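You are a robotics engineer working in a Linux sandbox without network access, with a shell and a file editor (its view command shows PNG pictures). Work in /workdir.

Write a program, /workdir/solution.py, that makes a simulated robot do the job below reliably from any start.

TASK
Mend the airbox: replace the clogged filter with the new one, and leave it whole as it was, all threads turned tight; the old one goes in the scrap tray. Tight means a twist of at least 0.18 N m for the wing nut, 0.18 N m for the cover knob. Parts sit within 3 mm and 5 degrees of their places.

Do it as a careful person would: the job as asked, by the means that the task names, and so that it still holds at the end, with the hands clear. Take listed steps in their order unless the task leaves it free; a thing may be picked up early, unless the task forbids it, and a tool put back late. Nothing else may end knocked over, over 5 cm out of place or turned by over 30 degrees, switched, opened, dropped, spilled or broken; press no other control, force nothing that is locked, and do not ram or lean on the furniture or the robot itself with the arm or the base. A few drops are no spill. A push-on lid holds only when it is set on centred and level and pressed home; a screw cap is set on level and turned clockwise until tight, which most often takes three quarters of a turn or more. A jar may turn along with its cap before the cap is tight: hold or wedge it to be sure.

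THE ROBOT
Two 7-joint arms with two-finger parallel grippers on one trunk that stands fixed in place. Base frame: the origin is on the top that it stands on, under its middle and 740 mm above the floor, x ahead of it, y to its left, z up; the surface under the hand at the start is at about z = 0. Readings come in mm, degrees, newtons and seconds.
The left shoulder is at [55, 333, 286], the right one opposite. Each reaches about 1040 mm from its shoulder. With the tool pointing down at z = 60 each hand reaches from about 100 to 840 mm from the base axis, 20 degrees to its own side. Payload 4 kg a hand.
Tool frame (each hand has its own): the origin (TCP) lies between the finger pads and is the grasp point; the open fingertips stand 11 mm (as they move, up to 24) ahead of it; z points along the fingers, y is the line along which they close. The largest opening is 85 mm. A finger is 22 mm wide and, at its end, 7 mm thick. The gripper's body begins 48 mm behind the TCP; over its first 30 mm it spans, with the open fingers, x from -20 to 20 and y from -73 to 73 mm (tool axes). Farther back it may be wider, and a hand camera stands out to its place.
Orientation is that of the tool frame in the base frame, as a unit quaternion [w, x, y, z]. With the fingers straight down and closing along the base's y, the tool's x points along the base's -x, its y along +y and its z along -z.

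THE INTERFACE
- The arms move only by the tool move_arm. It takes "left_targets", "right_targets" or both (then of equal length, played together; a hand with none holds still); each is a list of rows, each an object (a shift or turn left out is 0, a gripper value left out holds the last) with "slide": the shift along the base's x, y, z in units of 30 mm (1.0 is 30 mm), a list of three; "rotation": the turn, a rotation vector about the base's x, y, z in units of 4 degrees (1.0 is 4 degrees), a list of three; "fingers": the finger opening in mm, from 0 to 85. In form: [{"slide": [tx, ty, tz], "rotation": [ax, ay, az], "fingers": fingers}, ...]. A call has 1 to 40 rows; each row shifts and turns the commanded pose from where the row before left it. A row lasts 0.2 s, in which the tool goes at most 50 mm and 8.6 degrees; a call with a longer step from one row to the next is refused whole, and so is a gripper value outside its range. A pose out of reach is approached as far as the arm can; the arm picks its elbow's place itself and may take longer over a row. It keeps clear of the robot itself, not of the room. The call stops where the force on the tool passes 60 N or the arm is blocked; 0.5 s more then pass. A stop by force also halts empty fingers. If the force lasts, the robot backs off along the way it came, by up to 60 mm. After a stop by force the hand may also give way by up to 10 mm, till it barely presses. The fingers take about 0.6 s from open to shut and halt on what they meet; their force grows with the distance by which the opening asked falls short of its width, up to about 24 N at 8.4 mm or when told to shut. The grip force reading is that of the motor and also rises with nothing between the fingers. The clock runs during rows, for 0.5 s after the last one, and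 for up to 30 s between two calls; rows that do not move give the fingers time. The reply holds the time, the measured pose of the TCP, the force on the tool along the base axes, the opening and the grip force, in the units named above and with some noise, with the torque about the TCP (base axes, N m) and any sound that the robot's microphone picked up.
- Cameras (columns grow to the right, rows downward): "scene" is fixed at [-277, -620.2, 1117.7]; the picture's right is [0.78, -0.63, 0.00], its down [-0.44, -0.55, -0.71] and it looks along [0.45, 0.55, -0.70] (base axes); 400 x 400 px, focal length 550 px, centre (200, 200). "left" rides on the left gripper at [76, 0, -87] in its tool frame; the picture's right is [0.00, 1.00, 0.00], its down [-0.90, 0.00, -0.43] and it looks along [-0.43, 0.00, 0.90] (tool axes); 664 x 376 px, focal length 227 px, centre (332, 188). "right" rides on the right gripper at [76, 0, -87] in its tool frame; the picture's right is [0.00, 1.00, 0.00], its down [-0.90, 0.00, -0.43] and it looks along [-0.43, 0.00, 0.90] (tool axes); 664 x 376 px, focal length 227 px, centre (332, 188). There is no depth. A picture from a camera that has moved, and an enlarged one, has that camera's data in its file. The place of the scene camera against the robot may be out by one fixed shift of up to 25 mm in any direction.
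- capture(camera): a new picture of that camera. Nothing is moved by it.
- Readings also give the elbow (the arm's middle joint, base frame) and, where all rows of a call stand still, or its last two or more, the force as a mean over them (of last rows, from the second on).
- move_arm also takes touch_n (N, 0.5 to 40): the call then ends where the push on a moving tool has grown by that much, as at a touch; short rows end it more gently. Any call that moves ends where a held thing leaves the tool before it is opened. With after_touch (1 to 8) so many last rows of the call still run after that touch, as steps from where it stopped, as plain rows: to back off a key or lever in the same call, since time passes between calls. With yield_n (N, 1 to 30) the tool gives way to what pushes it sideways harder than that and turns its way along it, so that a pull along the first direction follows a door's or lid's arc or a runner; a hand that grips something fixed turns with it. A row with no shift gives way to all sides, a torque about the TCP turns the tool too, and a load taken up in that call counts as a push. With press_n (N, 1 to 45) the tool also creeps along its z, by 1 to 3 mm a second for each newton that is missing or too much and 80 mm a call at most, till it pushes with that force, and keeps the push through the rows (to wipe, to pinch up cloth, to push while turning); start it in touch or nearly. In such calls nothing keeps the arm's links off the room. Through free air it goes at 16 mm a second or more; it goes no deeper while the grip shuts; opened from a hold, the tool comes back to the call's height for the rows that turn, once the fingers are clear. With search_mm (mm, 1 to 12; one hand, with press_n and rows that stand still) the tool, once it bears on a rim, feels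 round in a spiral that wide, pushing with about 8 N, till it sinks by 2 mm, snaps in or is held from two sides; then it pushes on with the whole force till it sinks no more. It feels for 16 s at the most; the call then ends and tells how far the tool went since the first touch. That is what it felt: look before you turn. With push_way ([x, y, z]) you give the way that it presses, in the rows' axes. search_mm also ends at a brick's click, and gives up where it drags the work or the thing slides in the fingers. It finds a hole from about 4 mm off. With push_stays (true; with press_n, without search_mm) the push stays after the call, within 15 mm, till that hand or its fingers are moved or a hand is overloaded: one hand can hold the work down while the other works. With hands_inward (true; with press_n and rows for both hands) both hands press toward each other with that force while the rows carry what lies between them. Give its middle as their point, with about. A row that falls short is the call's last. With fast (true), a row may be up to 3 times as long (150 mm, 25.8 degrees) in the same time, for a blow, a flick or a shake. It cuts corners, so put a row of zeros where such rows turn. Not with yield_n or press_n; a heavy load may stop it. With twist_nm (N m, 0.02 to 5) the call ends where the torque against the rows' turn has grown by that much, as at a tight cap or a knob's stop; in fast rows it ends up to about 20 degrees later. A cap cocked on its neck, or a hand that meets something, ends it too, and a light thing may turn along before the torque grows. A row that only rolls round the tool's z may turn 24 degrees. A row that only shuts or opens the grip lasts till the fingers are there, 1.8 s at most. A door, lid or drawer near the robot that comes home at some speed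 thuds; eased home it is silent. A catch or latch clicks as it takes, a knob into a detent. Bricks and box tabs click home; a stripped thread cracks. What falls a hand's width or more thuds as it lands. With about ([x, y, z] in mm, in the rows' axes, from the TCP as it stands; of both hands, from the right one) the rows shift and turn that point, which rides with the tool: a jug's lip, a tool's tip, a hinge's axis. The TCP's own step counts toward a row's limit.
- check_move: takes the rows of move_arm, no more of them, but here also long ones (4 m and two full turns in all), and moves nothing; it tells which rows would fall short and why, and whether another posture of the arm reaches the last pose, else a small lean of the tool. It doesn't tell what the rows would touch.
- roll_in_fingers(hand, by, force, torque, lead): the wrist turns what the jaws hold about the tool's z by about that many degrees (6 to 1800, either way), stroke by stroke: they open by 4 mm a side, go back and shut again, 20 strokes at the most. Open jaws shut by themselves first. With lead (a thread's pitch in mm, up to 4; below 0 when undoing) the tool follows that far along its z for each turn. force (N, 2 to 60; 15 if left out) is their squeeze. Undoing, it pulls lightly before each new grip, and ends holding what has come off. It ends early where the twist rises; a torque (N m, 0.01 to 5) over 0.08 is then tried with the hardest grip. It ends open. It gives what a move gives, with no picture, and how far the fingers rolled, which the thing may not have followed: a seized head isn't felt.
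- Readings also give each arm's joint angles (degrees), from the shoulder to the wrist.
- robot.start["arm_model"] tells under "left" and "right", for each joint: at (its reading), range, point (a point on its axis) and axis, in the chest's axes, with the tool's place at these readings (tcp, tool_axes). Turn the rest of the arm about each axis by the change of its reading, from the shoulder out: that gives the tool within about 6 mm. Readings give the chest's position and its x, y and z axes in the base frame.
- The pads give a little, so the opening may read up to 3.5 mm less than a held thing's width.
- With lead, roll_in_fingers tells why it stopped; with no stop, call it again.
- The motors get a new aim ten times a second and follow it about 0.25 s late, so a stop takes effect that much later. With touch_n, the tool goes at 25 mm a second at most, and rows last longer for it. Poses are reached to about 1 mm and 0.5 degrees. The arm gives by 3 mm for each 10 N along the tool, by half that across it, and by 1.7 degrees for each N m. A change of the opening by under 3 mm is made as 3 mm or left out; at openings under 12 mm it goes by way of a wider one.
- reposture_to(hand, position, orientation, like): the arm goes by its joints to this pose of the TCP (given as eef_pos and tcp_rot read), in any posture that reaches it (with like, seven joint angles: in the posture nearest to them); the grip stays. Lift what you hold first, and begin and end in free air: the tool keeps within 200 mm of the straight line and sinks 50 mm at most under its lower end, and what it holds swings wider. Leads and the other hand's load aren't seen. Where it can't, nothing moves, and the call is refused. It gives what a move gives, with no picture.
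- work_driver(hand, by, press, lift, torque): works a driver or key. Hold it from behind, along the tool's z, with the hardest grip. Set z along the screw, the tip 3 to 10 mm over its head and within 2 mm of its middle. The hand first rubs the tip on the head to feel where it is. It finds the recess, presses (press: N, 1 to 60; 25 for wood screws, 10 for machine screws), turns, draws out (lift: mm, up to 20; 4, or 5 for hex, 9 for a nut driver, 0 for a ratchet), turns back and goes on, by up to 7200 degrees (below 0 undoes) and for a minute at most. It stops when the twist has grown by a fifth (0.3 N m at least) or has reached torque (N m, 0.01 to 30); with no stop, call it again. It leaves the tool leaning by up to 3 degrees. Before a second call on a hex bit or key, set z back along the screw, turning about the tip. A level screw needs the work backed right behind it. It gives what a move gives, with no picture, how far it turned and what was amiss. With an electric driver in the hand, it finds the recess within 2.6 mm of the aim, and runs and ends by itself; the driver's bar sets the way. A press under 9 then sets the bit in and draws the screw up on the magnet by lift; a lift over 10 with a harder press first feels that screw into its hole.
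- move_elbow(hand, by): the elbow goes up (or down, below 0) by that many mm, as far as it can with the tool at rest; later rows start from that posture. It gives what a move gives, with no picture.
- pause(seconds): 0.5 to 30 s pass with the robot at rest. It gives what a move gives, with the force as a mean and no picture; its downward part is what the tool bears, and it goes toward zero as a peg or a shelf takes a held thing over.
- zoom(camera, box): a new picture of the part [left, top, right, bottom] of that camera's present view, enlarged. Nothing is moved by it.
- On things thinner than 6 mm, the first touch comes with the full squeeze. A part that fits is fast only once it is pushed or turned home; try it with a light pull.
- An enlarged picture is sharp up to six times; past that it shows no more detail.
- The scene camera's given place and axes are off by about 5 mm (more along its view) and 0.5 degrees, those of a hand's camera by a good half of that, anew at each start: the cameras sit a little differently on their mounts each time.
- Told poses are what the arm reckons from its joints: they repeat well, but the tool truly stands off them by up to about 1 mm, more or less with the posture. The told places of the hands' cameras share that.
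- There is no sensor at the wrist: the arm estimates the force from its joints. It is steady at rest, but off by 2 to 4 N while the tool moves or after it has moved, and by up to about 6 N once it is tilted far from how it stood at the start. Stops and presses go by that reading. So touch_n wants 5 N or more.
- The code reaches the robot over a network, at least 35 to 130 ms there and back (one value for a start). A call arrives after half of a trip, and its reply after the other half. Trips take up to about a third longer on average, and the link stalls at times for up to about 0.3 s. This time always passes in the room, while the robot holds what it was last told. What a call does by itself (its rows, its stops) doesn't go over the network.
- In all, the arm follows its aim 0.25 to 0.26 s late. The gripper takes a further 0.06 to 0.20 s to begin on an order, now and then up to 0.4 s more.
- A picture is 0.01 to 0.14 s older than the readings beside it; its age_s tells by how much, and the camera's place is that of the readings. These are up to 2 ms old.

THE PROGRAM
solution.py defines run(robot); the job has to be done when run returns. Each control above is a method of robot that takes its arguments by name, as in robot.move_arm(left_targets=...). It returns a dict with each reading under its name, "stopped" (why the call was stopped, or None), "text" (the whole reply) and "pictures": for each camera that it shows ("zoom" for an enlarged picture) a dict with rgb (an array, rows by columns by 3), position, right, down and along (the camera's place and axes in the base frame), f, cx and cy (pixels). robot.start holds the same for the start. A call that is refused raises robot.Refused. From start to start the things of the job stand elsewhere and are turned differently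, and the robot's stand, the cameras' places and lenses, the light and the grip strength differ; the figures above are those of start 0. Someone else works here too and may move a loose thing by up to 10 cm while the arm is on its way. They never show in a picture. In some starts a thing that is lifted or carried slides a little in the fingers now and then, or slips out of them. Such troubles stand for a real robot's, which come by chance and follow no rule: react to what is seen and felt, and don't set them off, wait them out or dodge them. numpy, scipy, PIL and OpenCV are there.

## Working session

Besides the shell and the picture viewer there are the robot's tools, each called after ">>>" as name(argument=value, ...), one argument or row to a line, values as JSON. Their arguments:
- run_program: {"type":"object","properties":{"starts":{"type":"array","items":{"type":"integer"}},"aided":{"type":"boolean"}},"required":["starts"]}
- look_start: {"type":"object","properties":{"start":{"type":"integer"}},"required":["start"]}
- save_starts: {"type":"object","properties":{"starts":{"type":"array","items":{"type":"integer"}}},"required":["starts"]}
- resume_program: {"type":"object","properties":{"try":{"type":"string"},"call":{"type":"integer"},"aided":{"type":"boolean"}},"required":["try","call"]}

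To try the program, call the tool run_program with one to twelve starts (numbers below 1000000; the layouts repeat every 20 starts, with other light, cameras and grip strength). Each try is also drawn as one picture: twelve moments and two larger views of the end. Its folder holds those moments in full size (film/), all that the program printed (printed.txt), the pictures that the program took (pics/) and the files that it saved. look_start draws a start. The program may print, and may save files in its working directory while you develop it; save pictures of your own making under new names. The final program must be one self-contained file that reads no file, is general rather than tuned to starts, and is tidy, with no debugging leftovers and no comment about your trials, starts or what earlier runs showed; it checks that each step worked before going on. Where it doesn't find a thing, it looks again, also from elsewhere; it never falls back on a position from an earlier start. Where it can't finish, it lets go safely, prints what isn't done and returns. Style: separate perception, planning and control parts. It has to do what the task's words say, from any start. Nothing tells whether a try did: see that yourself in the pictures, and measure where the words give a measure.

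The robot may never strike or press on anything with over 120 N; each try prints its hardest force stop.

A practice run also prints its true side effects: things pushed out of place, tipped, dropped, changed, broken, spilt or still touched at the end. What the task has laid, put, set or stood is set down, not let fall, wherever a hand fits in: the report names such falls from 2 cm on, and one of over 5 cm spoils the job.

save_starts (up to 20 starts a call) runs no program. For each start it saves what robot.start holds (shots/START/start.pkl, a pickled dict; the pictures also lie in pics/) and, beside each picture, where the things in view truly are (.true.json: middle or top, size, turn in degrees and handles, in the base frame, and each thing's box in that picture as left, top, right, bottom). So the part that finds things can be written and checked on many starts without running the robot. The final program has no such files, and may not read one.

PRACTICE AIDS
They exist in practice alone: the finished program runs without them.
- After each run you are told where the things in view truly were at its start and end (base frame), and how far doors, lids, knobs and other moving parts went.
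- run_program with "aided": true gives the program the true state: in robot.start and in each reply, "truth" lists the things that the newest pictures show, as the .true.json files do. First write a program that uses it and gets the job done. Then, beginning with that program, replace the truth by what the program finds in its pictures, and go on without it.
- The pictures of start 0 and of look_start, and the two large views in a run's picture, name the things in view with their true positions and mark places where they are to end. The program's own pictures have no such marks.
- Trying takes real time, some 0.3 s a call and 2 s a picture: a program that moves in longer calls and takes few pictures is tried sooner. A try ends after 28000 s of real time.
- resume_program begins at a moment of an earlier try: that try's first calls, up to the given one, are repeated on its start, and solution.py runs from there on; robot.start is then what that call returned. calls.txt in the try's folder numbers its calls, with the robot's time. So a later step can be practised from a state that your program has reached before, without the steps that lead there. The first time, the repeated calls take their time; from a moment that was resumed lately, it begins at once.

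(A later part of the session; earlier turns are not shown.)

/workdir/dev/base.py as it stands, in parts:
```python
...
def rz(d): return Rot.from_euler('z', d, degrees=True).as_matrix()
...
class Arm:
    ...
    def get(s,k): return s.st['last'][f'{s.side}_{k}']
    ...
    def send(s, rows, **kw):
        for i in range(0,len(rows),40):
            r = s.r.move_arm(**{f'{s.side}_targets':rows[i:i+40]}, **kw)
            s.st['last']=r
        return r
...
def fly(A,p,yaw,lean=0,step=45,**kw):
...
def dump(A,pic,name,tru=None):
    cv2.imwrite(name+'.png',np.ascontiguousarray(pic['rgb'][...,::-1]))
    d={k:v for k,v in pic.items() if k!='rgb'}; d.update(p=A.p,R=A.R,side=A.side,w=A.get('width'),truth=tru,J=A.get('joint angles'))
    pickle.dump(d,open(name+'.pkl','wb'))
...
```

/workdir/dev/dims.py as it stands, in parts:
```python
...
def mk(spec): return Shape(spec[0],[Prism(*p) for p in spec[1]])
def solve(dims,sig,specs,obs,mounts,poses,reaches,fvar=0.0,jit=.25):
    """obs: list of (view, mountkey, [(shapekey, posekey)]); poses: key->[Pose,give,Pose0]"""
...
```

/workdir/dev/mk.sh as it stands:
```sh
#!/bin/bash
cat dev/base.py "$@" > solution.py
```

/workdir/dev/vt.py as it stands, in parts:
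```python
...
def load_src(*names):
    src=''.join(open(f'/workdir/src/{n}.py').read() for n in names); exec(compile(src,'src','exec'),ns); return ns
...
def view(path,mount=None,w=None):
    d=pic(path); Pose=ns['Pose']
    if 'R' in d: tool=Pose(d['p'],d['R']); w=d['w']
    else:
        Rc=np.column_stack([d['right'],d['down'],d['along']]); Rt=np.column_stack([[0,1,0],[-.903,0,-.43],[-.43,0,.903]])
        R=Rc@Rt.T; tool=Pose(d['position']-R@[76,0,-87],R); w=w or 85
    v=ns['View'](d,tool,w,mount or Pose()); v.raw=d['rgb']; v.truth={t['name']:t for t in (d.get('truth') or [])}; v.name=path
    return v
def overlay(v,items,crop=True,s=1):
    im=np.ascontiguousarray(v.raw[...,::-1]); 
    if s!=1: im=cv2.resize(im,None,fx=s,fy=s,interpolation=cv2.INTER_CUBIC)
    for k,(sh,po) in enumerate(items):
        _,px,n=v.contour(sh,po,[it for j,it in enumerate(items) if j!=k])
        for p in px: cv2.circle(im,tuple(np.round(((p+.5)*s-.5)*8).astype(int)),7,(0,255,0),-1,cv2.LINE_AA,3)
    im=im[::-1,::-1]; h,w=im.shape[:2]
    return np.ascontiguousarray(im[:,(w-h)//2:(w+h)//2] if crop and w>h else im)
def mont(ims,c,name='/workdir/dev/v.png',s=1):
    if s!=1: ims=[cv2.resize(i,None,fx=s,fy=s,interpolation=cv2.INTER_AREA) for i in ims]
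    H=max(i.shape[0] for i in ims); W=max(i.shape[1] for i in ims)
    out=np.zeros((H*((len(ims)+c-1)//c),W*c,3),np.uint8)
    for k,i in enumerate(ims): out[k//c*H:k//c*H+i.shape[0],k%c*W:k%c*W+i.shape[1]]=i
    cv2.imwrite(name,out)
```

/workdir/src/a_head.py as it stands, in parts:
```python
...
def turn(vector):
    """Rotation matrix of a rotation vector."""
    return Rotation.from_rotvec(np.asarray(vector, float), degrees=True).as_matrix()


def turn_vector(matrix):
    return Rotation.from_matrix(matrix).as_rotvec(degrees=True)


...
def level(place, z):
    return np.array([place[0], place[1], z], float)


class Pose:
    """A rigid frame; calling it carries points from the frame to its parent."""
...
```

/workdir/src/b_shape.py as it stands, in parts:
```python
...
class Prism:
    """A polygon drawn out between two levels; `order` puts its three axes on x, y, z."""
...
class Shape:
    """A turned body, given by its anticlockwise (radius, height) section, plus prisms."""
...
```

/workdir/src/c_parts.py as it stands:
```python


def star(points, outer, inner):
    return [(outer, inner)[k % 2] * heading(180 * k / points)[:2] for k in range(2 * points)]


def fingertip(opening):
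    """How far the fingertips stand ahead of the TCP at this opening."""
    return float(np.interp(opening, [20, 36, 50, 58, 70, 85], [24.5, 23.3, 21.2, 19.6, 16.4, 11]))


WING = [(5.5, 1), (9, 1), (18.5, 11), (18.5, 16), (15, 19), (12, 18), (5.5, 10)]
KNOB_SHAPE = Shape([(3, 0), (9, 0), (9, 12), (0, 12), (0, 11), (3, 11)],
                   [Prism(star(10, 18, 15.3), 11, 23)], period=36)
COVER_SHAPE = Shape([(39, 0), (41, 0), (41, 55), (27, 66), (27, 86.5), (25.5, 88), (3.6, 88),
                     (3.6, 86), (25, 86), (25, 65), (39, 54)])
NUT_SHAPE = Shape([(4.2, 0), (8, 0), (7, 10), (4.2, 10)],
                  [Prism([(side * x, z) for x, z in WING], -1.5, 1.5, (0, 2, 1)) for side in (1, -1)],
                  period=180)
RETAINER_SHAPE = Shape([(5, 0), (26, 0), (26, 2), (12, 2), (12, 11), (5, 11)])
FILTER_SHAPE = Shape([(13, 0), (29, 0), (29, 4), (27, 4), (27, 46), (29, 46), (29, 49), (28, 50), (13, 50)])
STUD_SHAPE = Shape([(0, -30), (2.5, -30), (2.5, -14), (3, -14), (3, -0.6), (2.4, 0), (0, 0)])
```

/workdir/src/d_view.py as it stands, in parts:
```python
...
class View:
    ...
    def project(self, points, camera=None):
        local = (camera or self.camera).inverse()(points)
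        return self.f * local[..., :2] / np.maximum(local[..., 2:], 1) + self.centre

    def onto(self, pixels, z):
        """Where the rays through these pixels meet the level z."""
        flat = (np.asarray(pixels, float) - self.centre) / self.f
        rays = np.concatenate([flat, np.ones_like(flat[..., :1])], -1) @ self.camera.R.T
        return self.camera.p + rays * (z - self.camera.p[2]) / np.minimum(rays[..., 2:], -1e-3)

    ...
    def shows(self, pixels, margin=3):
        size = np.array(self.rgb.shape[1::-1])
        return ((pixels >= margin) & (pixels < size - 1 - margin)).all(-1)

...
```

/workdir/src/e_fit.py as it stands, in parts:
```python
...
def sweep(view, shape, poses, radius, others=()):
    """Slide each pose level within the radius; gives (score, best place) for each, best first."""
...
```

View /workdir/dev/v.png

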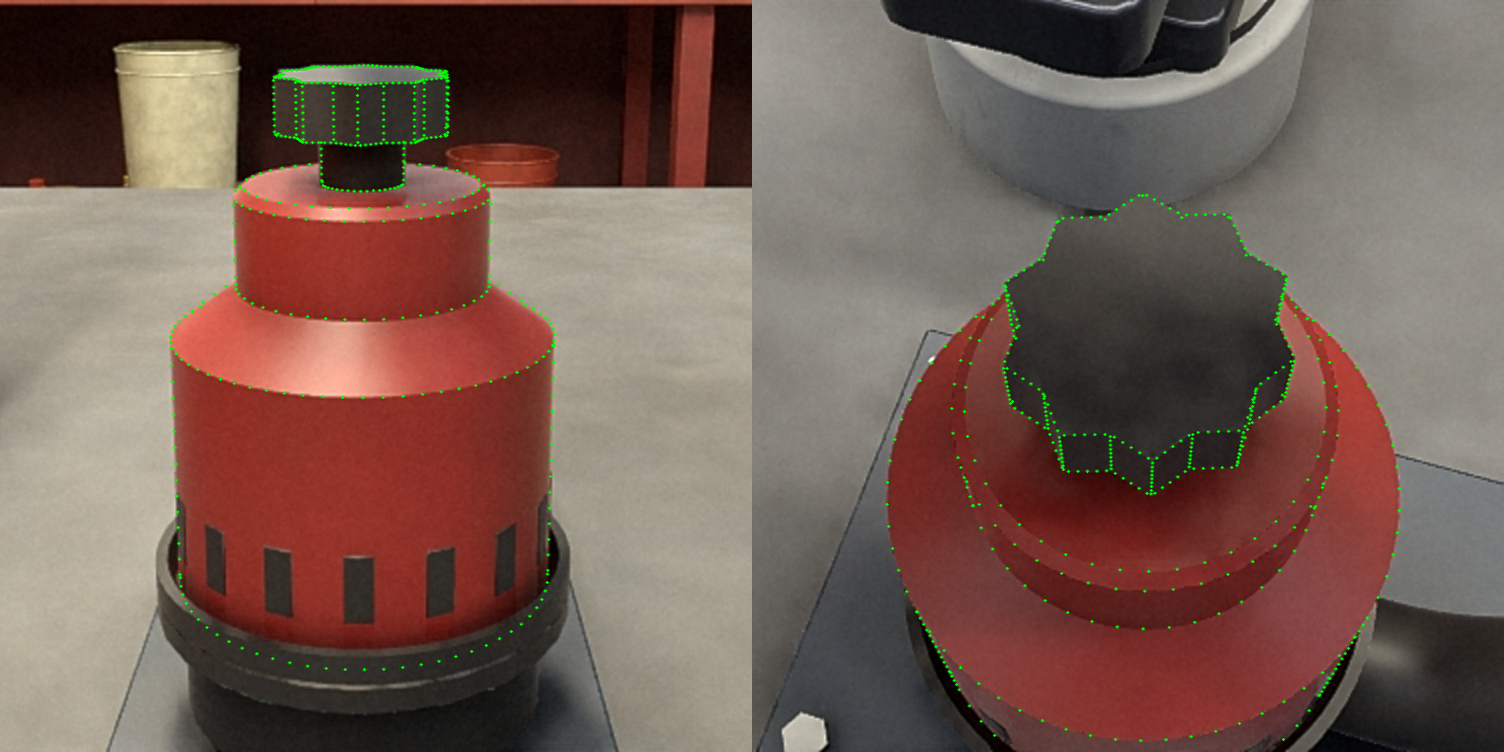

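```bash
cd /workdir/dev; cat > t4.py <<'E'
from dims import *
def specs(d):
    W=[(d['w0x'],d['w0z']),(d['w1x'],d['w1z']),(d['w2x'],d['w2z']),(d['w3x'],d['w3z']),(d['w4x'],d['w4z']),(d['w5x'],d['w5z']),(d['w6x'],d['w6z'])]
    return dict(knob=([(3,0),(8.8,0),(8.8,12),(0,12),(0,10),(3,10)],[(star(10,18.55,15.85),11,22.8,(0,1,2))]),
      cover=([(39,0),(41,0),(41,56),(27,66),(27,86),(25,88),(d['ch'],88),(d['ch'],d['chz']),(25,85),(25,65),(39,54)],[]),
      nut=([(d['nh'],0),(d['n0'],0),(d['n1'],d['nz']),(d['nh'],d['nz'])],[([(s*x,z) for x,z in W],-d['wt'],d['wt'],(0,2,1)) for s in (1,-1)]),
      ret=([(d['rh'],0),(d['rr'],0),(d['rr'],d['rz']),(d['rb'],d['rz']),(d['rb'],d['rt']),(d['rh'],d['rt'])],[]),
      fil=([(d['fh'],0),(d['ft'],0),(d['fr'],50-d['fc']),(d['fr'],50-d['fz']),(d['fp'],50-d['fz']),(d['fp'],d['fz']),(d['fr'],d['fz']),(d['fr'],d['fc']),(d['ft'],50),(d['fh'],50)],[]),
      stud=([(0,-98),(3,-98),(3,-42),(d['s8'],-42),(d['s8'],d['sz2']),(d['sr'],d['sz2']),(d['sr'],d['sz1']),(d['s6'],d['sz1']),(d['s6'],d['sc']),(d['st'],d['s0']),(0,d['s0'])],[]),
      dish=([(0,-10),(d['do'],-10),(d['do'],d['dz']),(d['di'],d['dz']),(d['di'],0),(d['db'],0),(d['db'],d['dbz']),(0,d['dbz'])],[]))
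dims=dict(ch=3.6,chz=86,nh=4.2,n0=8,n1=7,nz=10,wt=1.6,w0x=5.5,w0z=2,w1x=9,w1z=3,w2x=16.5,w2z=9,w3x=18.5,w3z=15,w4x=16,w4z=19,w5x=11.5,w5z=18,w6x=5.5,w6z=10,rh=5,rr=26,rz=2,rb=12,rt=11,fh=13,ft=28,fr=29,fc=49,fz=46,fp=27,
  s8=4,sz2=-26,sr=2.6,sz1=-13,s6=3,sc=-.6,st=2.4,s0=0,do=46,di=43,dz=7,db=12,dbz=5)
sig=dict(fr=.001,s0=.001,rt=.001,w0x=0,w0z=0,w6x=.3,w6z=.3,sz1=2,sz2=2,dz=2,do=2,di=2)
R='/workdir/runs/'
SH={k:mk(s) for k,s in specs(dims).items()}
v=view(R+'007_start0/e_top')
po=max((sweep(v,SH['ret'],[Pose([250,150,z])],9)[0] for z in range(78,96,1)),key=lambda a:a[0])[1]
mounts={0:Pose(-v.told.R.T@(po.p-[250,150,86]))}; print(mounts[0].p)
poses={};obs=[]
def P(k,p,g,spin=0): poses[k]=[Pose(p,turn([0,0,spin])),g,Pose(p,turn([0,0,spin]))]
fix=[.5,.5,.001,.001,.001,.001]
P('stud',[250,150,134],fix);P('dish',[250,150,36],fix);P('old',[250,150,36],fix);P('ret',[250,150,86],fix);P('nut',[250,150,97],[.5,.5,.001,.001,.001,3],-90);P('cov',[250,150,36],fix);P('knob',[250,150,124],[.5,.5,.001,.001,.001,3],-90)
P('new',[250,150,36],fix);P('ret2',[250,150,86],fix);P('new2',[250,150,36],fix);P('old2',[250,150,36],fix);P('ret3',[250,150,86],fix)
def O(n,items,w=85): obs.append((view(R+n,mounts[0],w),0,items))
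base=[('stud','stud'),('dish','dish')]
O('007_start0/e_top',base+[('fil','old'),('ret','ret'),('nut','nut')])
O('008_start0/a_open',base+[('fil','old'),('ret','ret'),('nut','nut')],46)
O('008_start0/e_stud',base+[('fil','old2'),('ret','ret3')],15)
O('008_start0/j_old',base+[('fil','old2')]);O('008_start0/l_base',base)
O('009_start0/c_newon',base+[('fil','new')]);O('009_start0/e_reton',base+[('fil','new2'),('ret','ret2')])
O('007_start0/a_covertop',[('stud','stud'),('cover','cov')]);O('003_start0/knob_top',[('knob','knob'),('cover','cov')])
def free(n,sk,zs,w=85,at=None,g=None,spins=[0]):
    v=view(R+n,mounts[0],w); c=v.onto(np.array(v.rgb.shape[1::-1])/2,zs[0]+10) if at is None else v.tool.p
    if at: zs=[v.tool.p[2]-z for z in zs]
    s,po=sweep(v,SH[sk],[Pose(level(c,z),turn([0,0,a])) for z in zs for a in spins],4 if at else 25)[0]; print(n,round(s,2),po.p-(v.tool.p if at else 0),round(po.spin))
    poses[n]=[po,g or [3,3,1.5 if at else .001,.5 if at else .001,.5 if at else .001,5 if len(spins)>1 else .001],po]; obs.append((v,0,[(sk,n)]))
sp=range(0,180,4)
free('008_start0/f_nut','nut',[0],spins=sp);free('008_start0/e_held','nut',np.arange(24,30,.5),14.5,1,spins=sp);free('009_start0/f_nut','nut',np.arange(24,30,.5),14.5,1,spins=sp)
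free('008_start0/i_ret','ret',[0]);free('008_start0/h_held','ret',np.arange(26,32,.5),24,1);free('009_start0/d_ret','ret',np.arange(26,32,.5),24,1)
free('009_start0/a_new','fil',[0]);free('009_start0/b_newheld','fil',np.arange(51,57,.5),58,1);free('008_start0/k_tray','fil',[4])
SH,fs,J=solve(dims,sig,specs,obs,mounts,poses,[2,2,1.5,1.5,1,1,.7,.5,.35,.35,.3,.3],0,jit=.4)
print(mounts[0].p,turn_vector(mounts[0].R)); print(np.array(J).T)
for k,p in poses.items(): print(k,p[0].p,round(p[0].tilt,1),end='; ')
pickle.dump(dims,open('dims4.pkl','wb'))
ims=[overlay(o[0],[(SH[s],poses[p][0]) for s,p in o[2]],s=1.35) for o in obs]
mont([ims[i] for i in (0,1,2,4,5,9,10,13,16)],3)
E
python3 t4.py
```

```text
[-2.32 -2.22 -3.27]
008_start0/f_nut 0.75 [150.03  29.31   0.  ] 144
008_start0/e_held 0.66 [ -1.   0. -27.] 144
009_start0/f_nut 0.79 [  0.    0.  -27.5] 160
008_start0/i_ret 0.76 [199.31 -79.64   0.  ] 0
008_start0/h_held 0.77 [  0.   0. -30.] 0
009_start0/d_ret 0.79 [  0.    0.  -30.5] 0
009_start0/a_new 0.73 [425.38 235.57   0.  ] 0
009_start0/b_newheld 0.67 [  0.   0. -54.] 0
008_start0/k_tray 0.83 [ 370.36 -230.47    4.  ] 0
ch=3.70(0.09) chz=86.18(0.92) nh=4.30(0.04) n0=7.96(0.06) n1=7.06(0.04) nz=9.05(0.13) wt=1.64(0.02) w1x=9.86(0.73) w1z=2.12(0.67) w2x=18.26(0.18) w2z=10.33(0.39) w3x=18.62(0.09) w3z=16.97(0.18) w4x=15.07(0.09) w4z=19.17(0.17) w5x=10.04(0.09) w5z=18.03(0.18) w6x=5.86(0.19) w6z=9.96(0.25) rh=5.20(0.04) rr=26.10(0.03) rz=1.86(0.10) rb=12.04(0.03) rt=11.00(0.00) fh=13.30(0.06) ft=28.95(0.02) fr=29.00(0.00) fc=49.64(0.07) fz=46.46(0.13) fp=28.55(0.04) s8=4.11(0.03) sz2=-28.58(0.14) sr=2.62(0.03) sz1=-14.54(0.15) s6=2.47(0.02) sc=0.10(0.08) st=2.48(0.03) s0=0.00(0.00) do=46.35(0.07) di=43.76(0.07) dz=4.58(0.29) db=12.64(0.09) dbz=5.48(0.42)
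met 0.5722644778839615
[-1.46 -0.02 -6.31] [ 0.55 -0.25 -0.11]
[[ 0.16  0.05  0.07 -0.18  0.05  0.18  0.17 -0.05  0.04 -0.01 -0.03 -0.02 -0.   -0.01 -0.01 -0.   -0.02  0.01]
 [-0.05  0.37 -0.08 -0.1   0.15 -0.39  0.08  0.39 -0.16 -0.    0.   -0.    0.   -0.   -0.   -0.    0.01 -0.01]
 [ 0.13 -0.32  0.13  0.01 -0.    0.1   0.14 -0.3  -0.01 -0.02 -0.09 -0.08  0.08 -0.09 -0.12  0.25 -0.03  0.26]]
stud [250.18 149.74 134.  ] 0.0; dish [250.11 149.84  36.  ] 0.0; old [249.76 150.05  36.  ] 0.0; ret [250.13 149.86  86.  ] 0.0; nut [250.11 149.89  97.  ] 0.0; cov [250.02 149.78  36.  ] 0.0; knob [250.11 150.1  124.  ] 0.0; new [249.86 150.18  36.  ] 0.0; ret2 [249.49 150.26  86.  ] 0.0; new2 [249.85 150.19  36.  ] 0.0; old2 [249.6  149.97  36.  ] 0.0; ret3 [250.   149.84  86.  ] 0.0; 008_start0/f_nut [150.35  29.54   0.  ] 0.0; 008_start0/e_held [250.21 148.78 157.09] 0.7; 009_start0/f_nut [251.16 149.59 137.2 ] 0.3; 008_start0/i_ret [199.44 -79.72  -0.  ] 0.0; 008_start0/h_held [250.72 150.2  154.24] 0.1; 009_start0/d_ret [249.96 150.13 136.98] 0.1; 009_start0/a_new [425.5  235.77  -0.  ] 0.0; 009_start0/b_newheld [250.28 149.31 140.58] 0.8; 008_start0/k_tray [ 369.9  -229.65    4.  ] 0.0; 
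```

View /workdir/dev/v.png

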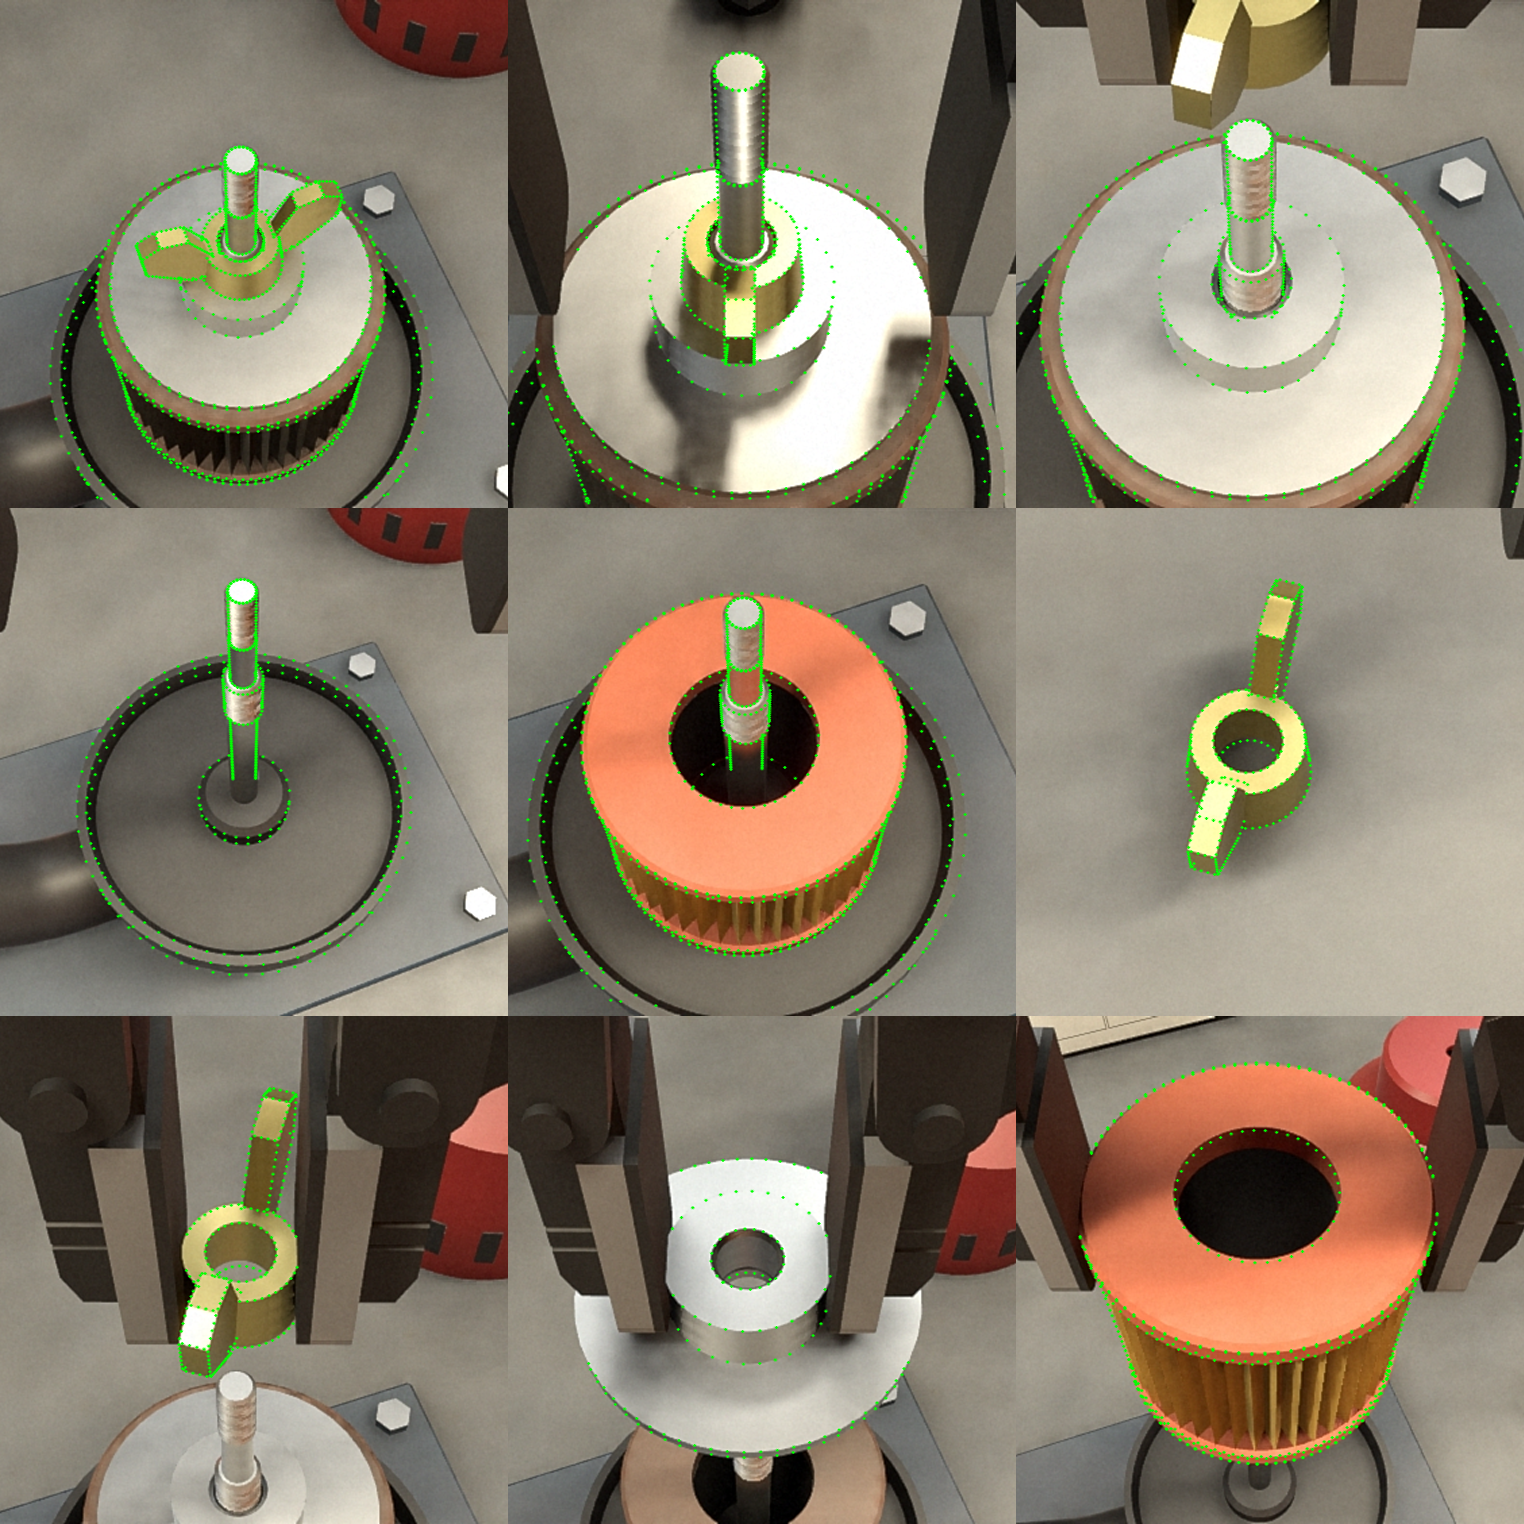

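```bash
cd /workdir/dev; cat > e12.py <<'E'
def run(robot):
    st={'last':robot.start}
    L,A=Arm(robot,'left',st),Arm(robot,'right',st)
    fly(L,[300,520,420],0); fly(A,[250,100,300],-110)
    c=A.p.copy(); Rc=A.R.copy(); out=open('log.txt','w')
    def mv(tag,d,n=1,rot=0,tail=0,**kw):
        nonlocal c,Rc
        rows=[dict(slide=list(np.array(d,float)/n/30),rotation=[0,0,rot/n/4]) for _ in range(n)]+[{}]*tail
        t=st['last']['time_s']; A.send(rows,**kw); c=c+d; Rc=rz(rot)@Rc
        print(tag,d,n,'err',np.round(A.p-c,1),np.round(Rot.from_matrix(A.R@Rc.T).as_rotvec(degrees=True),2),'F',A.get('contact_force'),'Mz',A.get('moment')[2],'%.1fs'%(st['last']['time_s']-t),file=out)
    for i in range(2): mv('still',[0,0,0])
    for i in range(3): mv('x',[60,0,0],2); mv('x',[-60,0,0],2)
    for i in range(2): mv('still',[0,0,0],3)
    for i in range(4): mv('sx',[.5,0,0])
    for i in range(4): mv('sy',[0,-.3,0])
    for i in range(4): mv('dz',[0,0,-3])
    for i in range(3): mv('dz',[0,0,-12],4,touch_n=6)
    for i in range(3): mv('up',[0,0,12],4)
    for i in range(2): mv('roll',[0,0,0],9,-100); mv('roll',[0,0,0],9,100)
    for i in range(3): mv('x+tail',[60,0,0],2,tail=3); mv('x+tail',[-60,0,0],2,tail=3)
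    for i in range(3): mv('dz',[0,0,-40],2); mv('dz',[0,0,40],2)
    print(st['last']['text'][-400:],file=out)
E
./mk.sh e12.py
```

```text
cat: dev/base.py: No such file or directory
```

>>> run_program(
  starts=[1,2],
)

```text
start 1: the program crashed; ended at 0 s after 0 calls; force stops 0; side effects: none; picture: runs/013_start1/film.png
truly, at the start (base frame, mm): new filter middle [165.0, 319.0, 25.0], turned -180.0 degrees; airbox cover middle [150.0, 50.0, 80.0], turned -90.0 degrees; cover knob middle [150.0, 50.0, 136.0], turned -90.0 degrees; scrap tray top [270.0, -330.0, 4.0], turned -90.0 degrees; leaflet middle [476.0, 17.0, 133.0], turned -107.0 degrees; spray can middle [590.0, 550.0, 98.0], turned -100.0 degrees
truly, at the end (base frame, mm): new filter middle [165.0, 319.0, 25.0], turned -180.0 degrees; airbox cover middle [150.0, 50.0, 80.0], turned -90.0 degrees; cover knob middle [150.0, 50.0, 136.0], turned -90.0 degrees; scrap tray top [270.0, -330.0, 4.0], turned -90.0 degrees; leaflet middle [476.0, 17.0, 133.0], turned -107.0 degrees; spray can middle [590.0, 550.0, 98.0], turned -100.0 degrees
Traceback (most recent call last):
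  File "solution.py", line 144, in run
    T={t['name']:t for t in robot.start['truth']}
                            ~~~~~~~~~~~^^^^^^^^^
KeyError: 'truth'

start 2: the program crashed; ended at 0 s after 0 calls; force stops 0; side effects: none; picture: runs/013_start2/film.png
truly, at the start (base frame, mm): new filter middle [306.0, -39.0, 25.0], turned -51.0 degrees; airbox cover middle [200.0, -50.0, 80.0], turned -90.0 degrees; cover knob middle [200.0, -50.0, 136.0], turned -90.0 degrees; scrap tray top [320.0, -430.0, 4.0], turned -90.0 degrees; leaflet middle [545.0, 149.0, 133.0], turned -79.0 degrees; ball bearing middle [240.0, -290.0, 7.0], turned -85.0 degrees; scrap tray middle [320.0, -430.0, 15.0], turned -90.0 degrees
truly, at the end (base frame, mm): new filter middle [306.0, -39.0, 25.0], turned -51.0 degrees; airbox cover middle [200.0, -50.0, 80.0], turned -90.0 degrees; cover knob middle [200.0, -50.0, 136.0], turned -90.0 degrees; scrap tray top [320.0, -430.0, 4.0], turned -90.0 degrees; leaflet middle [545.0, 149.0, 133.0], turned -79.0 degrees; ball bearing middle [240.0, -290.0, 7.0], turned -85.0 degrees; scrap tray middle [320.0, -430.0, 15.0], turned -90.0 degrees
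Traceback (most recent call last):
  File "solution.py", line 144, in run
    T={t['name']:t for t in robot.start['truth']}
                            ~~~~~~~~~~~^^^^^^^^^
KeyError: 'truth'
```

```bash
cd /workdir; cat runs/013_start1/log.txt; cut -c1-70 runs/013_start2/log.txt | head -30
```

```text
cat: runs/013_start1/log.txt: No such file or directory
cut: runs/013_start2/log.txt: No such file or directory
```

```bash
cd /workdir; printf '#!/bin/sh\ncd /workdir; cat dev/base.py dev/$1 > solution.py\n' > dev/mk.sh; dev/mk.sh e12.py; tail -3 solution.py
```

```text
    for i in range(3): mv('x+tail',[60,0,0],2,tail=3); mv('x+tail',[-60,0,0],2,tail=3)
    for i in range(3): mv('dz',[0,0,-40],2); mv('dz',[0,0,40],2)
    print(st['last']['text'][-400:],file=out)
```

>>> run_program(
  starts=[1,2],
  aided=true,
)

```text
start 1: the program ran to its end; ended at 65 s after 47 calls; force stops 0; side effects: none; picture: runs/014_start1/film.png
truly, at the start (base frame, mm): new filter middle [165.0, 319.0, 25.0], turned -180.0 degrees; airbox cover middle [150.0, 50.0, 80.0], turned -90.0 degrees; cover knob middle [150.0, 50.0, 136.0], turned -90.0 degrees; scrap tray top [270.0, -330.0, 4.0], turned -90.0 degrees; leaflet middle [476.0, 17.0, 133.0], turned -107.0 degrees; spray can middle [590.0, 550.0, 98.0], turned -100.0 degrees
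truly, at the end (base frame, mm): new filter middle [165.0, 319.0, 25.0], turned -180.0 degrees; airbox cover middle [150.0, 50.0, 80.0], turned -90.0 degrees; cover knob middle [150.0, 50.0, 136.0], turned -90.0 degrees; scrap tray top [270.0, -330.0, 4.0], turned -90.0 degrees; leaflet middle [476.0, 17.0, 133.0], turned -107.0 degrees; ball bearing middle [190.0, -190.0, 7.0], turned -85.0 degrees; spray can middle [590.0, 550.0, 98.0], turned -100.0 degrees

start 2: the program ran to its end; ended at 70 s after 47 calls; force stops 0; side effects: none; picture: runs/014_start2/film.png
truly, at the start (base frame, mm): new filter middle [306.0, -39.0, 25.0], turned -51.0 degrees; airbox cover middle [200.0, -50.0, 80.0], turned -90.0 degrees; cover knob middle [200.0, -50.0, 136.0], turned -90.0 degrees; scrap tray top [320.0, -430.0, 4.0], turned -90.0 degrees; leaflet middle [545.0, 149.0, 133.0], turned -79.0 degrees; ball bearing middle [240.0, -290.0, 7.0], turned -85.0 degrees; scrap tray middle [320.0, -430.0, 15.0], turned -90.0 degrees
truly, at the end (base frame, mm): new filter middle [306.0, -39.0, 25.0], turned -51.0 degrees; airbox cover middle [200.0, -50.0, 80.0], turned -90.0 degrees; cover knob middle [200.0, -50.0, 136.0], turned -90.0 degrees; scrap tray top [320.0, -430.0, 4.0], turned -90.0 degrees; leaflet middle [545.0, 149.0, 133.0], turned -79.0 degrees
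```

```bash
cd /workdir; cat runs/014_start1/log.txt; cut -c1-70 runs/014_start2/log.txt | head -30
```

```text
still [0, 0, 0] 1 err [ 0.3 -0.4  0.5] [0.09 0.07 0.16] F [1.3, 0.9, 0.1] Mz -0.06 0.7s
still [0, 0, 0] 1 err [ 0.4 -0.4  0.5] [0.09 0.07 0.16] F [1.4, 0.9, 0.0] Mz -0.05 0.8s
x [60, 0, 0] 2 err [ 0.4 -0.4 -0.5] [-0.04  0.25  0.16] F [0.6, 0.3, -0.8] Mz -0.12 0.9s
x [-60, 0, 0] 2 err [ 0.2 -0.3  0.4] [ 0.16 -0.03  0.16] F [1.5, -0.2, 1.6] Mz 0.01 1.0s
x [60, 0, 0] 2 err [ 1.4 -0.3 -0.2] [0.12 0.23 0.16] F [-0.2, 2.9, 0.2] Mz 0.08 0.9s
x [-60, 0, 0] 2 err [ 0.8 -0.3  0.2] [ 0.16 -0.03  0.16] F [1.2, 1.0, 0.1] Mz -0.08 1.0s
x [60, 0, 0] 2 err [ 1.1 -0.2 -0.8] [0.12 0.23 0.16] F [1.1, 1.9, -0.2] Mz -0.21 1.1s
x [-60, 0, 0] 2 err [ 0.2 -0.1  0.7] [ 0.16 -0.03  0.16] F [1.9, 2.4, -0.1] Mz 0.06 1.1s
still [0, 0, 0] 3 err [ 0.7 -0.1  0.5] [0.03 0.16 0.16] F [1.8, 2.4, 0.0] Mz 0.04 1.1s
still [0, 0, 0] 3 err [ 0.7 -0.1  0.6] [0.09 0.07 0.16] F [1.8, 2.4, 0.0] Mz 0.04 1.2s
sx [0.5, 0, 0] 1 err [ 0.2 -0.2  0.5] [0.03 0.16 0.16] F [1.9, 2.4, 0.0] Mz 0.04 0.7s
sx [0.5, 0, 0] 1 err [-0.3 -0.1  0.5] [0.03 0.16 0.16] F [1.8, 2.4, 0.0] Mz 0.04 0.8s
sx [0.5, 0, 0] 1 err [ 0.9 -0.2  0.4] [0.03 0.16 0.16] F [1.9, 2.2, -0.1] Mz 0.04 0.7s
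sx [0.5, 0, 0] 1 err [ 0.3 -0.2  0.4] [0.03 0.16 0.16] F [1.9, 2.2, -0.1] Mz 0.03 0.8s
sy [0, -0.3, 0] 1 err [0.3 0.1 0.4] [0.09 0.07 0.16] F [1.9, 2.2, -0.1] Mz 0.04 0.7s
sy [0, -0.3, 0] 1 err [0.2 0.4 0.4] [0.03 0.16 0.16] F [2.0, 2.2, -0.2] Mz 0.05 0.7s
sy [0, -0.3, 0] 1 err [ 1.  -0.2  0.6] [0.09 0.07 0.16] F [2.1, 2.0, -0.4] Mz 0.09 0.8s
sy [0, -0.3, 0] 1 err [0.9 0.2 0.6] [0.09 0.07 0.16] F [2.1, 2.1, -0.4] Mz 0.08 0.7s
dz [0, 0, -3] 1 err [ 0.6 -0.1  0.1] [0.03 0.16 0.16] F [1.9, 2.2, 0.0] Mz -0.02 0.8s
dz [0, 0, -3] 1 err [ 0.7 -0.4 -0.2] [0.03 0.16 0.16] F [2.2, 1.6, 0.8] Mz 0.2 0.7s
dz [0, 0, -3] 1 err [ 0.9 -0.  -0.1] [0.03 0.16 0.16] F [2.8, 2.1, 0.5] Mz 0.01 0.8s
dz [0, 0, -3] 1 err [ 0.9 -0.1  0.1] [0.03 0.16 0.16] F [2.2, 2.4, 2.2] Mz -0.07 0.7s
dz [0, 0, -12] 4 err [ 1.2 -0.2  0.4] [0.03 0.16 0.16] F [1.5, 2.1, 1.8] Mz 0.03 1.4s
dz [0, 0, -12] 4 err [ 0.3 -0.6  0.6] [0.03 0.16 0.16] F [1.7, 2.1, 0.8] Mz -0.03 1.3s
dz [0, 0, -12] 4 err [ 0.6 -0.7 -0.6] [0.03 0.16 0.16] F [0.9, 1.6, 0.5] Mz 0.11 1.4s
up [0, 0, 12] 4 err [ 0.7 -0.5  0.4] [0.09 0.07 0.16] F [0.9, 1.1, -1.1] Mz -0.21 1.3s
up [0, 0, 12] 4 err [ 0.5 -0.4  0.6] [0.09 0.07 0.16] F [0.0, 2.0, -0.1] Mz 0.08 1.4s
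up [0, 0, 12] 4 err [ 0.4 -0.2  0.1] [0.09 0.07 0.16] F [-0.8, 2.3, 0.1] Mz 0.08 1.3s
roll [0, 0, 0] 9 err [-0.1 -0.8 -0.6] [-0.13 -0.7  -0.02] F [0.1, 1.3, 0.2] Mz 0.12 2.4s
roll [0, 0, 0] 9 err [ 0.8 -0.6 -0.2] [0.44 0.17 0.16] F [0.6, 2.5, 0.0] Mz 0.07 2.3s
roll [0, 0, 0] 9 err [ 0.8 -0.4  0.6] [-0.23 -0.2  -0.16] F [0.8, 1.8, 0.9] Mz 0.0 2.3s
roll [0, 0, 0] 9 err [ 0.8 -0.5  0.4] [ 0.29 -0.22  0.16] F [0.2, 2.5, 1.4] Mz 0.0 2.4s
x+tail [60, 0, 0] 2 err [ 0.4 -0.5  0.6] [ 0.23 -0.12 -0.09] F [2.1, 1.5, -0.5] Mz -0.04 1.5s
x+tail [-60, 0, 0] 2 err [ 0.7 -0.3 -0.1] [ 0.23 -0.12 -0.09] F [1.4, 2.1, 0.0] Mz -0.03 1.6s
x+tail [60, 0, 0] 2 err [ 0.4 -0.6 -0.3] [ 0.23 -0.12 -0.09] F [1.4, 1.6, 0.9] Mz -0.11 1.5s
x+tail [-60, 0, 0] 2 err [ 0.6 -0.2  0.2] [ 0.23 -0.12 -0.09] F [1.0, 1.3, -0.2] Mz -0.11 1.6s
x+tail [60, 0, 0] 2 err [ 0.8 -0.1  0.2] [ 0.23 -0.12 -0.09] F [1.2, 0.1, -0.8] Mz 0.14 1.5s
x+tail [-60, 0, 0] 2 err [ 0.4 -0.2  0.3] [ 0.23 -0.12 -0.09] F [1.0, 1.3, -0.3] Mz 0.05 1.6s
dz [0, 0, -40] 2 err [ 0.3 -0.3 -0.1] [ 0.23 -0.12 -0.09] F [1.9, 0.0, 0.8] Mz -0.06 0.9s
dz [0, 0, 40] 2 err [ 0.7 -0.2  0.4] [ 0.23 -0.12 -0.09] F [1.1, -0.5, -0.6] Mz -0.18 0.9s
dz [0, 0, -40] 2 err [ 0.5 -0.1  0. ] [ 0.23 -0.12 -0.09] F [0.5, 0.7, 0.9] Mz 0.06 1.0s
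dz [0, 0, 40] 2 err [ 0.1 -0.7  0.8] [ 0.29 -0.22 -0.25] F [0.2, 0.0, 1.2] Mz -0.03 1.0s
dz [0, 0, -40] 2 err [ 0.4 -0.4  0.6] [ 0.23 -0.12 -0.09] F [1.9, 1.0, -0.1] Mz 0.01 0.9s
dz [0, 0, 40] 2 err [ 0.2 -0.4  0.8] [ 0.2  -0.28 -0.09] F [0.7, 1.3, 0.0] Mz 0.0 0.9s
 [0.002, 0.82, 0.572, 0.002]
right_contact_force: [0.7, 1.3, 0.0]
right_moment: [-0.25, 0.2, 0.0]
right_width: 85.2
right_grasp_force: 0.0
right_joint angles: [76.2, 23.0, 15.4, 81.5, -5.9, 76.2, 9.3]
right_elbow: [104.9, -170.0, 673.1]
right joints allow a turn about the tool's z of: [220.0, -180.0]
chest position: [0.0, -0.1, 285.7]
chest axes: [[1.0, 0.0, 0.0], [0.0, 1.0, 0.0], [0.0, 0.0, 1.0]]
still [0, 0, 0] 1 err [ 0.  -0.1  0.1] [0. 0. 0.] F [-2.0, 0.3, -0.3] 
still [0, 0, 0] 1 err [ 0.  -0.1  0. ] [0. 0. 0.] F [-2.1, 0.2, -0.1] 
x [60, 0, 0] 2 err [-0.3 -0.9  0.7] [-0.13  0.19  0.  ] F [-2.8, 0.4, 
x [-60, 0, 0] 2 err [ 0.3 -0.2  0.7] [0. 0. 0.] F [-0.7, 1.9, 0.3] Mz 
x [60, 0, 0] 2 err [-0.7  1.   1.3] [0. 0. 0.] F [-1.8, -1.8, -0.8] Mz
x [-60, 0, 0] 2 err [0.3 0.  0.9] [0. 0. 0.] F [-0.6, -0.3, 0.9] Mz -0
x [60, 0, 0] 2 err [-0.7  0.8  1.1] [0. 0. 0.] F [-1.1, -0.4, -0.6] Mz
x [-60, 0, 0] 2 err [-0.9  0.1  1.1] [0. 0. 0.] F [-1.2, 0.8, -0.3] Mz
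still [0, 0, 0] 3 err [-0.6  0.2  0.9] [0. 0. 0.] F [-1.3, 1.0, -0.1] 
still [0, 0, 0] 3 err [-0.7  0.2  1. ] [0. 0. 0.] F [-1.2, 0.9, -0.1] 
sx [0.5, 0, 0] 1 err [-1.1  0.2  1. ] [0. 0. 0.] F [-1.4, 0.9, -0.2] M
sx [0.5, 0, 0] 1 err [-1.   0.7  0.8] [0. 0. 0.] F [-1.4, 0.0, -0.3] M
sx [0.5, 0, 0] 1 err [-0.7  0.4  0.9] [0. 0. 0.] F [-1.5, 0.7, 0.2] Mz
sx [0.5, 0, 0] 1 err [-1.3  0.4  1. ] [0. 0. 0.] F [-1.7, 0.9, 0.3] Mz
sy [0, -0.3, 0] 1 err [-1.3  0.7  0.9] [0. 0. 0.] F [-1.7, 0.9, 0.4] M
sy [0, -0.3, 0] 1 err [-1.3  1.   0.9] [0. 0. 0.] F [-1.6, 1.0, 0.2] M
sy [0, -0.3, 0] 1 err [-0.4  0.6  1. ] [0. 0. 0.] F [-1.8, 0.6, -0.2] 
sy [0, -0.3, 0] 1 err [-0.5  1.   1. ] [0. 0. 0.] F [-1.7, 0.6, -0.1] 
dz [0, 0, -3] 1 err [-0.9  0.4  1.3] [0. 0. 0.] F [-1.1, 1.3, 0.5] Mz 
dz [0, 0, -3] 1 err [-0.6  0.3  0.9] [-0.16  0.03  0.  ] F [-2.4, 0.4,
dz [0, 0, -3] 1 err [-0.6  0.4  0.9] [0. 0. 0.] F [-1.0, -0.1, 0.8] Mz
dz [0, 0, -3] 1 err [-0.5  0.3  1.5] [0. 0. 0.] F [-1.3, 1.1, 2.1] Mz 
dz [0, 0, -12] 4 err [-0.3  0.6  0.5] [0. 0. 0.] F [-2.0, -0.8, 1.7] M
dz [0, 0, -12] 4 err [-0.8  0.5  0.7] [0. 0. 0.] F [-1.3, -1.2, 1.0] M
dz [0, 0, -12] 4 err [-0.7  0.7  0.8] [0. 0. 0.] F [-1.0, -0.6, 1.3] M
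up [0, 0, 12] 4 err [-0.4  0.9  1. ] [0. 0. 0.] F [-2.4, 0.0, -0.8] Mz
up [0, 0, 12] 4 err [-0.2  0.9  1.4] [0. 0. 0.] F [-1.9, 0.1, -0.5] Mz
up [0, 0, 12] 4 err [-0.7  0.4  1.5] [0. 0. 0.] F [-2.7, -1.4, -2.6] M
roll [0, 0, 0] 9 err [-0.7  0.8  1.3] [ 0.    0.4  -0.18] F [-1.0, 0.3
roll [0, 0, 0] 9 err [-0.6  0.4  0.9] [-0.09 -0.07 -0.  ] F [-1.3, -0.
```

```bash
cd /workdir/src; python3 - <<'E'
s=open('c_parts.py').read()
s=s[:s.index('WING =')]+'''WING = [(6, 2), (10, 2), (18.3, 10.3), (18.6, 17), (15, 19), (10, 18), (6, 10)]
KNOB_SHAPE = Shape([(3, 0), (8.8, 0), (8.8, 12), (0, 12), (0, 10), (3, 10)],
                   [Prism(star(10, 18.55, 15.85), 11, 22.9)], period=36)
COVER_SHAPE = Shape([(39, 0), (41, 0), (41, 56), (27, 66), (27, 86), (25, 88), (3.7, 88),
                     (3.7, 86), (25, 85), (25, 65), (39, 55)])
NUT_SHAPE = Shape([(4.3, 0), (8, 0), (7.05, 9), (4.3, 9)],
                  [Prism([(side * x, z) for x, z in WING], -1.6, 1.6, (0, 2, 1)) for side in (1, -1)],
                  period=180)
RETAINER_SHAPE = Shape([(5.2, 0), (26.05, 0), (26.05, 2), (12, 2), (12, 11), (5.2, 11)])
FILTER_SHAPE = Shape([(13.25, 0), (29, 0), (29, 3.5), (28, 3.5), (28, 46.5), (29, 46.5), (29, 49.7),
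                      (13.25, 50)])
STUD_SHAPE = Shape([(0, -98), (3, -98), (3, -42), (4.1, -42), (4.1, -28.6), (2.6, -28.6), (2.6, -14.5),
                    (3, -14.5), (3, -0.6), (2.45, 0), (0, 0)])
'''
open('c_parts.py','w').write(s)
E
cd ../dev; cat > t5.py <<'E'
from vt import *
globals().update(load_src('a_head','b_shape','c_parts','d_view','e_fit'))
def disc(r): return cv2.getStructuringElement(cv2.MORPH_ELLIPSE,(2*r+1,)*2)
def bare(v):
    rel=v.steepness
    calm=(rel<2.2+1.5*v.grain).astype(np.uint8)
    calm=cv2.erode(calm,disc(2))
    n,lab=cv2.connectedComponents(calm,connectivity=4)
    g=np.mgrid[120:420:10,-350:350:10,0:1].reshape(3,-1).T; px=np.round(v.project(g)).astype(int); px=px[v.shows(px)]
    votes=np.bincount(lab[px[:,1],px[:,0]],minlength=n); votes[0]=0
    return cv2.dilate((lab==votes.argmax()).astype(np.uint8),disc(2))>0,calm
ims=[]
for k in range(1,13):
    v=view(f'/workdir/runs/012_start{k}/'+sys.argv[1]); m,c=bare(v)
    print(k,round(v.grain,2),np.percentile(v.steepness[m],[50,90,99]).round(2),np.median(v.rgb[m],0))
    im=v.raw[...,::-1].copy(); im[~m]=im[~m]*0.6+np.array([100,0,100])*0.8; ims.append(im[::-1,::-1])
mont(ims,3,s=.8)
E
python3 t5.py sv_m
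```

```text
1 0.66 [0.75 1.7  2.81] [137.78159 135.66675 129.9758 ]
2 0.48 [0.58 1.41 2.49] [135.66461 123.67178 111.31679]
3 0.52 [0.65 1.56 2.64] [127.37863 120.86648 112.04559]
4 0.66 [0.8  1.73 2.81] [179.397   163.24057 145.71623]
5 0.54 [0.67 1.57 2.64] [162.13788 156.04669 147.07062]
6 0.62 [0.73 1.59 2.7 ] [157.6051  151.05017 138.3132 ]
7 0.7 [0.77 1.62 2.79] [134.47964 129.87555 119.72061]
8 0.55 [0.69 1.6  2.66] [138.54857  132.48181  119.554375]
9 0.52 [0.66 1.51 2.58] [134.8269   125.22183  112.645645]
10 0.56 [0.7  1.61 2.64] [122.99386  117.649704 106.69065 ]
11 0.54 [0.69 1.5  2.51] [146.86237 137.1579  127.26329]
12 0.64 [0.72 1.53 2.68] [110.82652  108.98536   98.729866]
```

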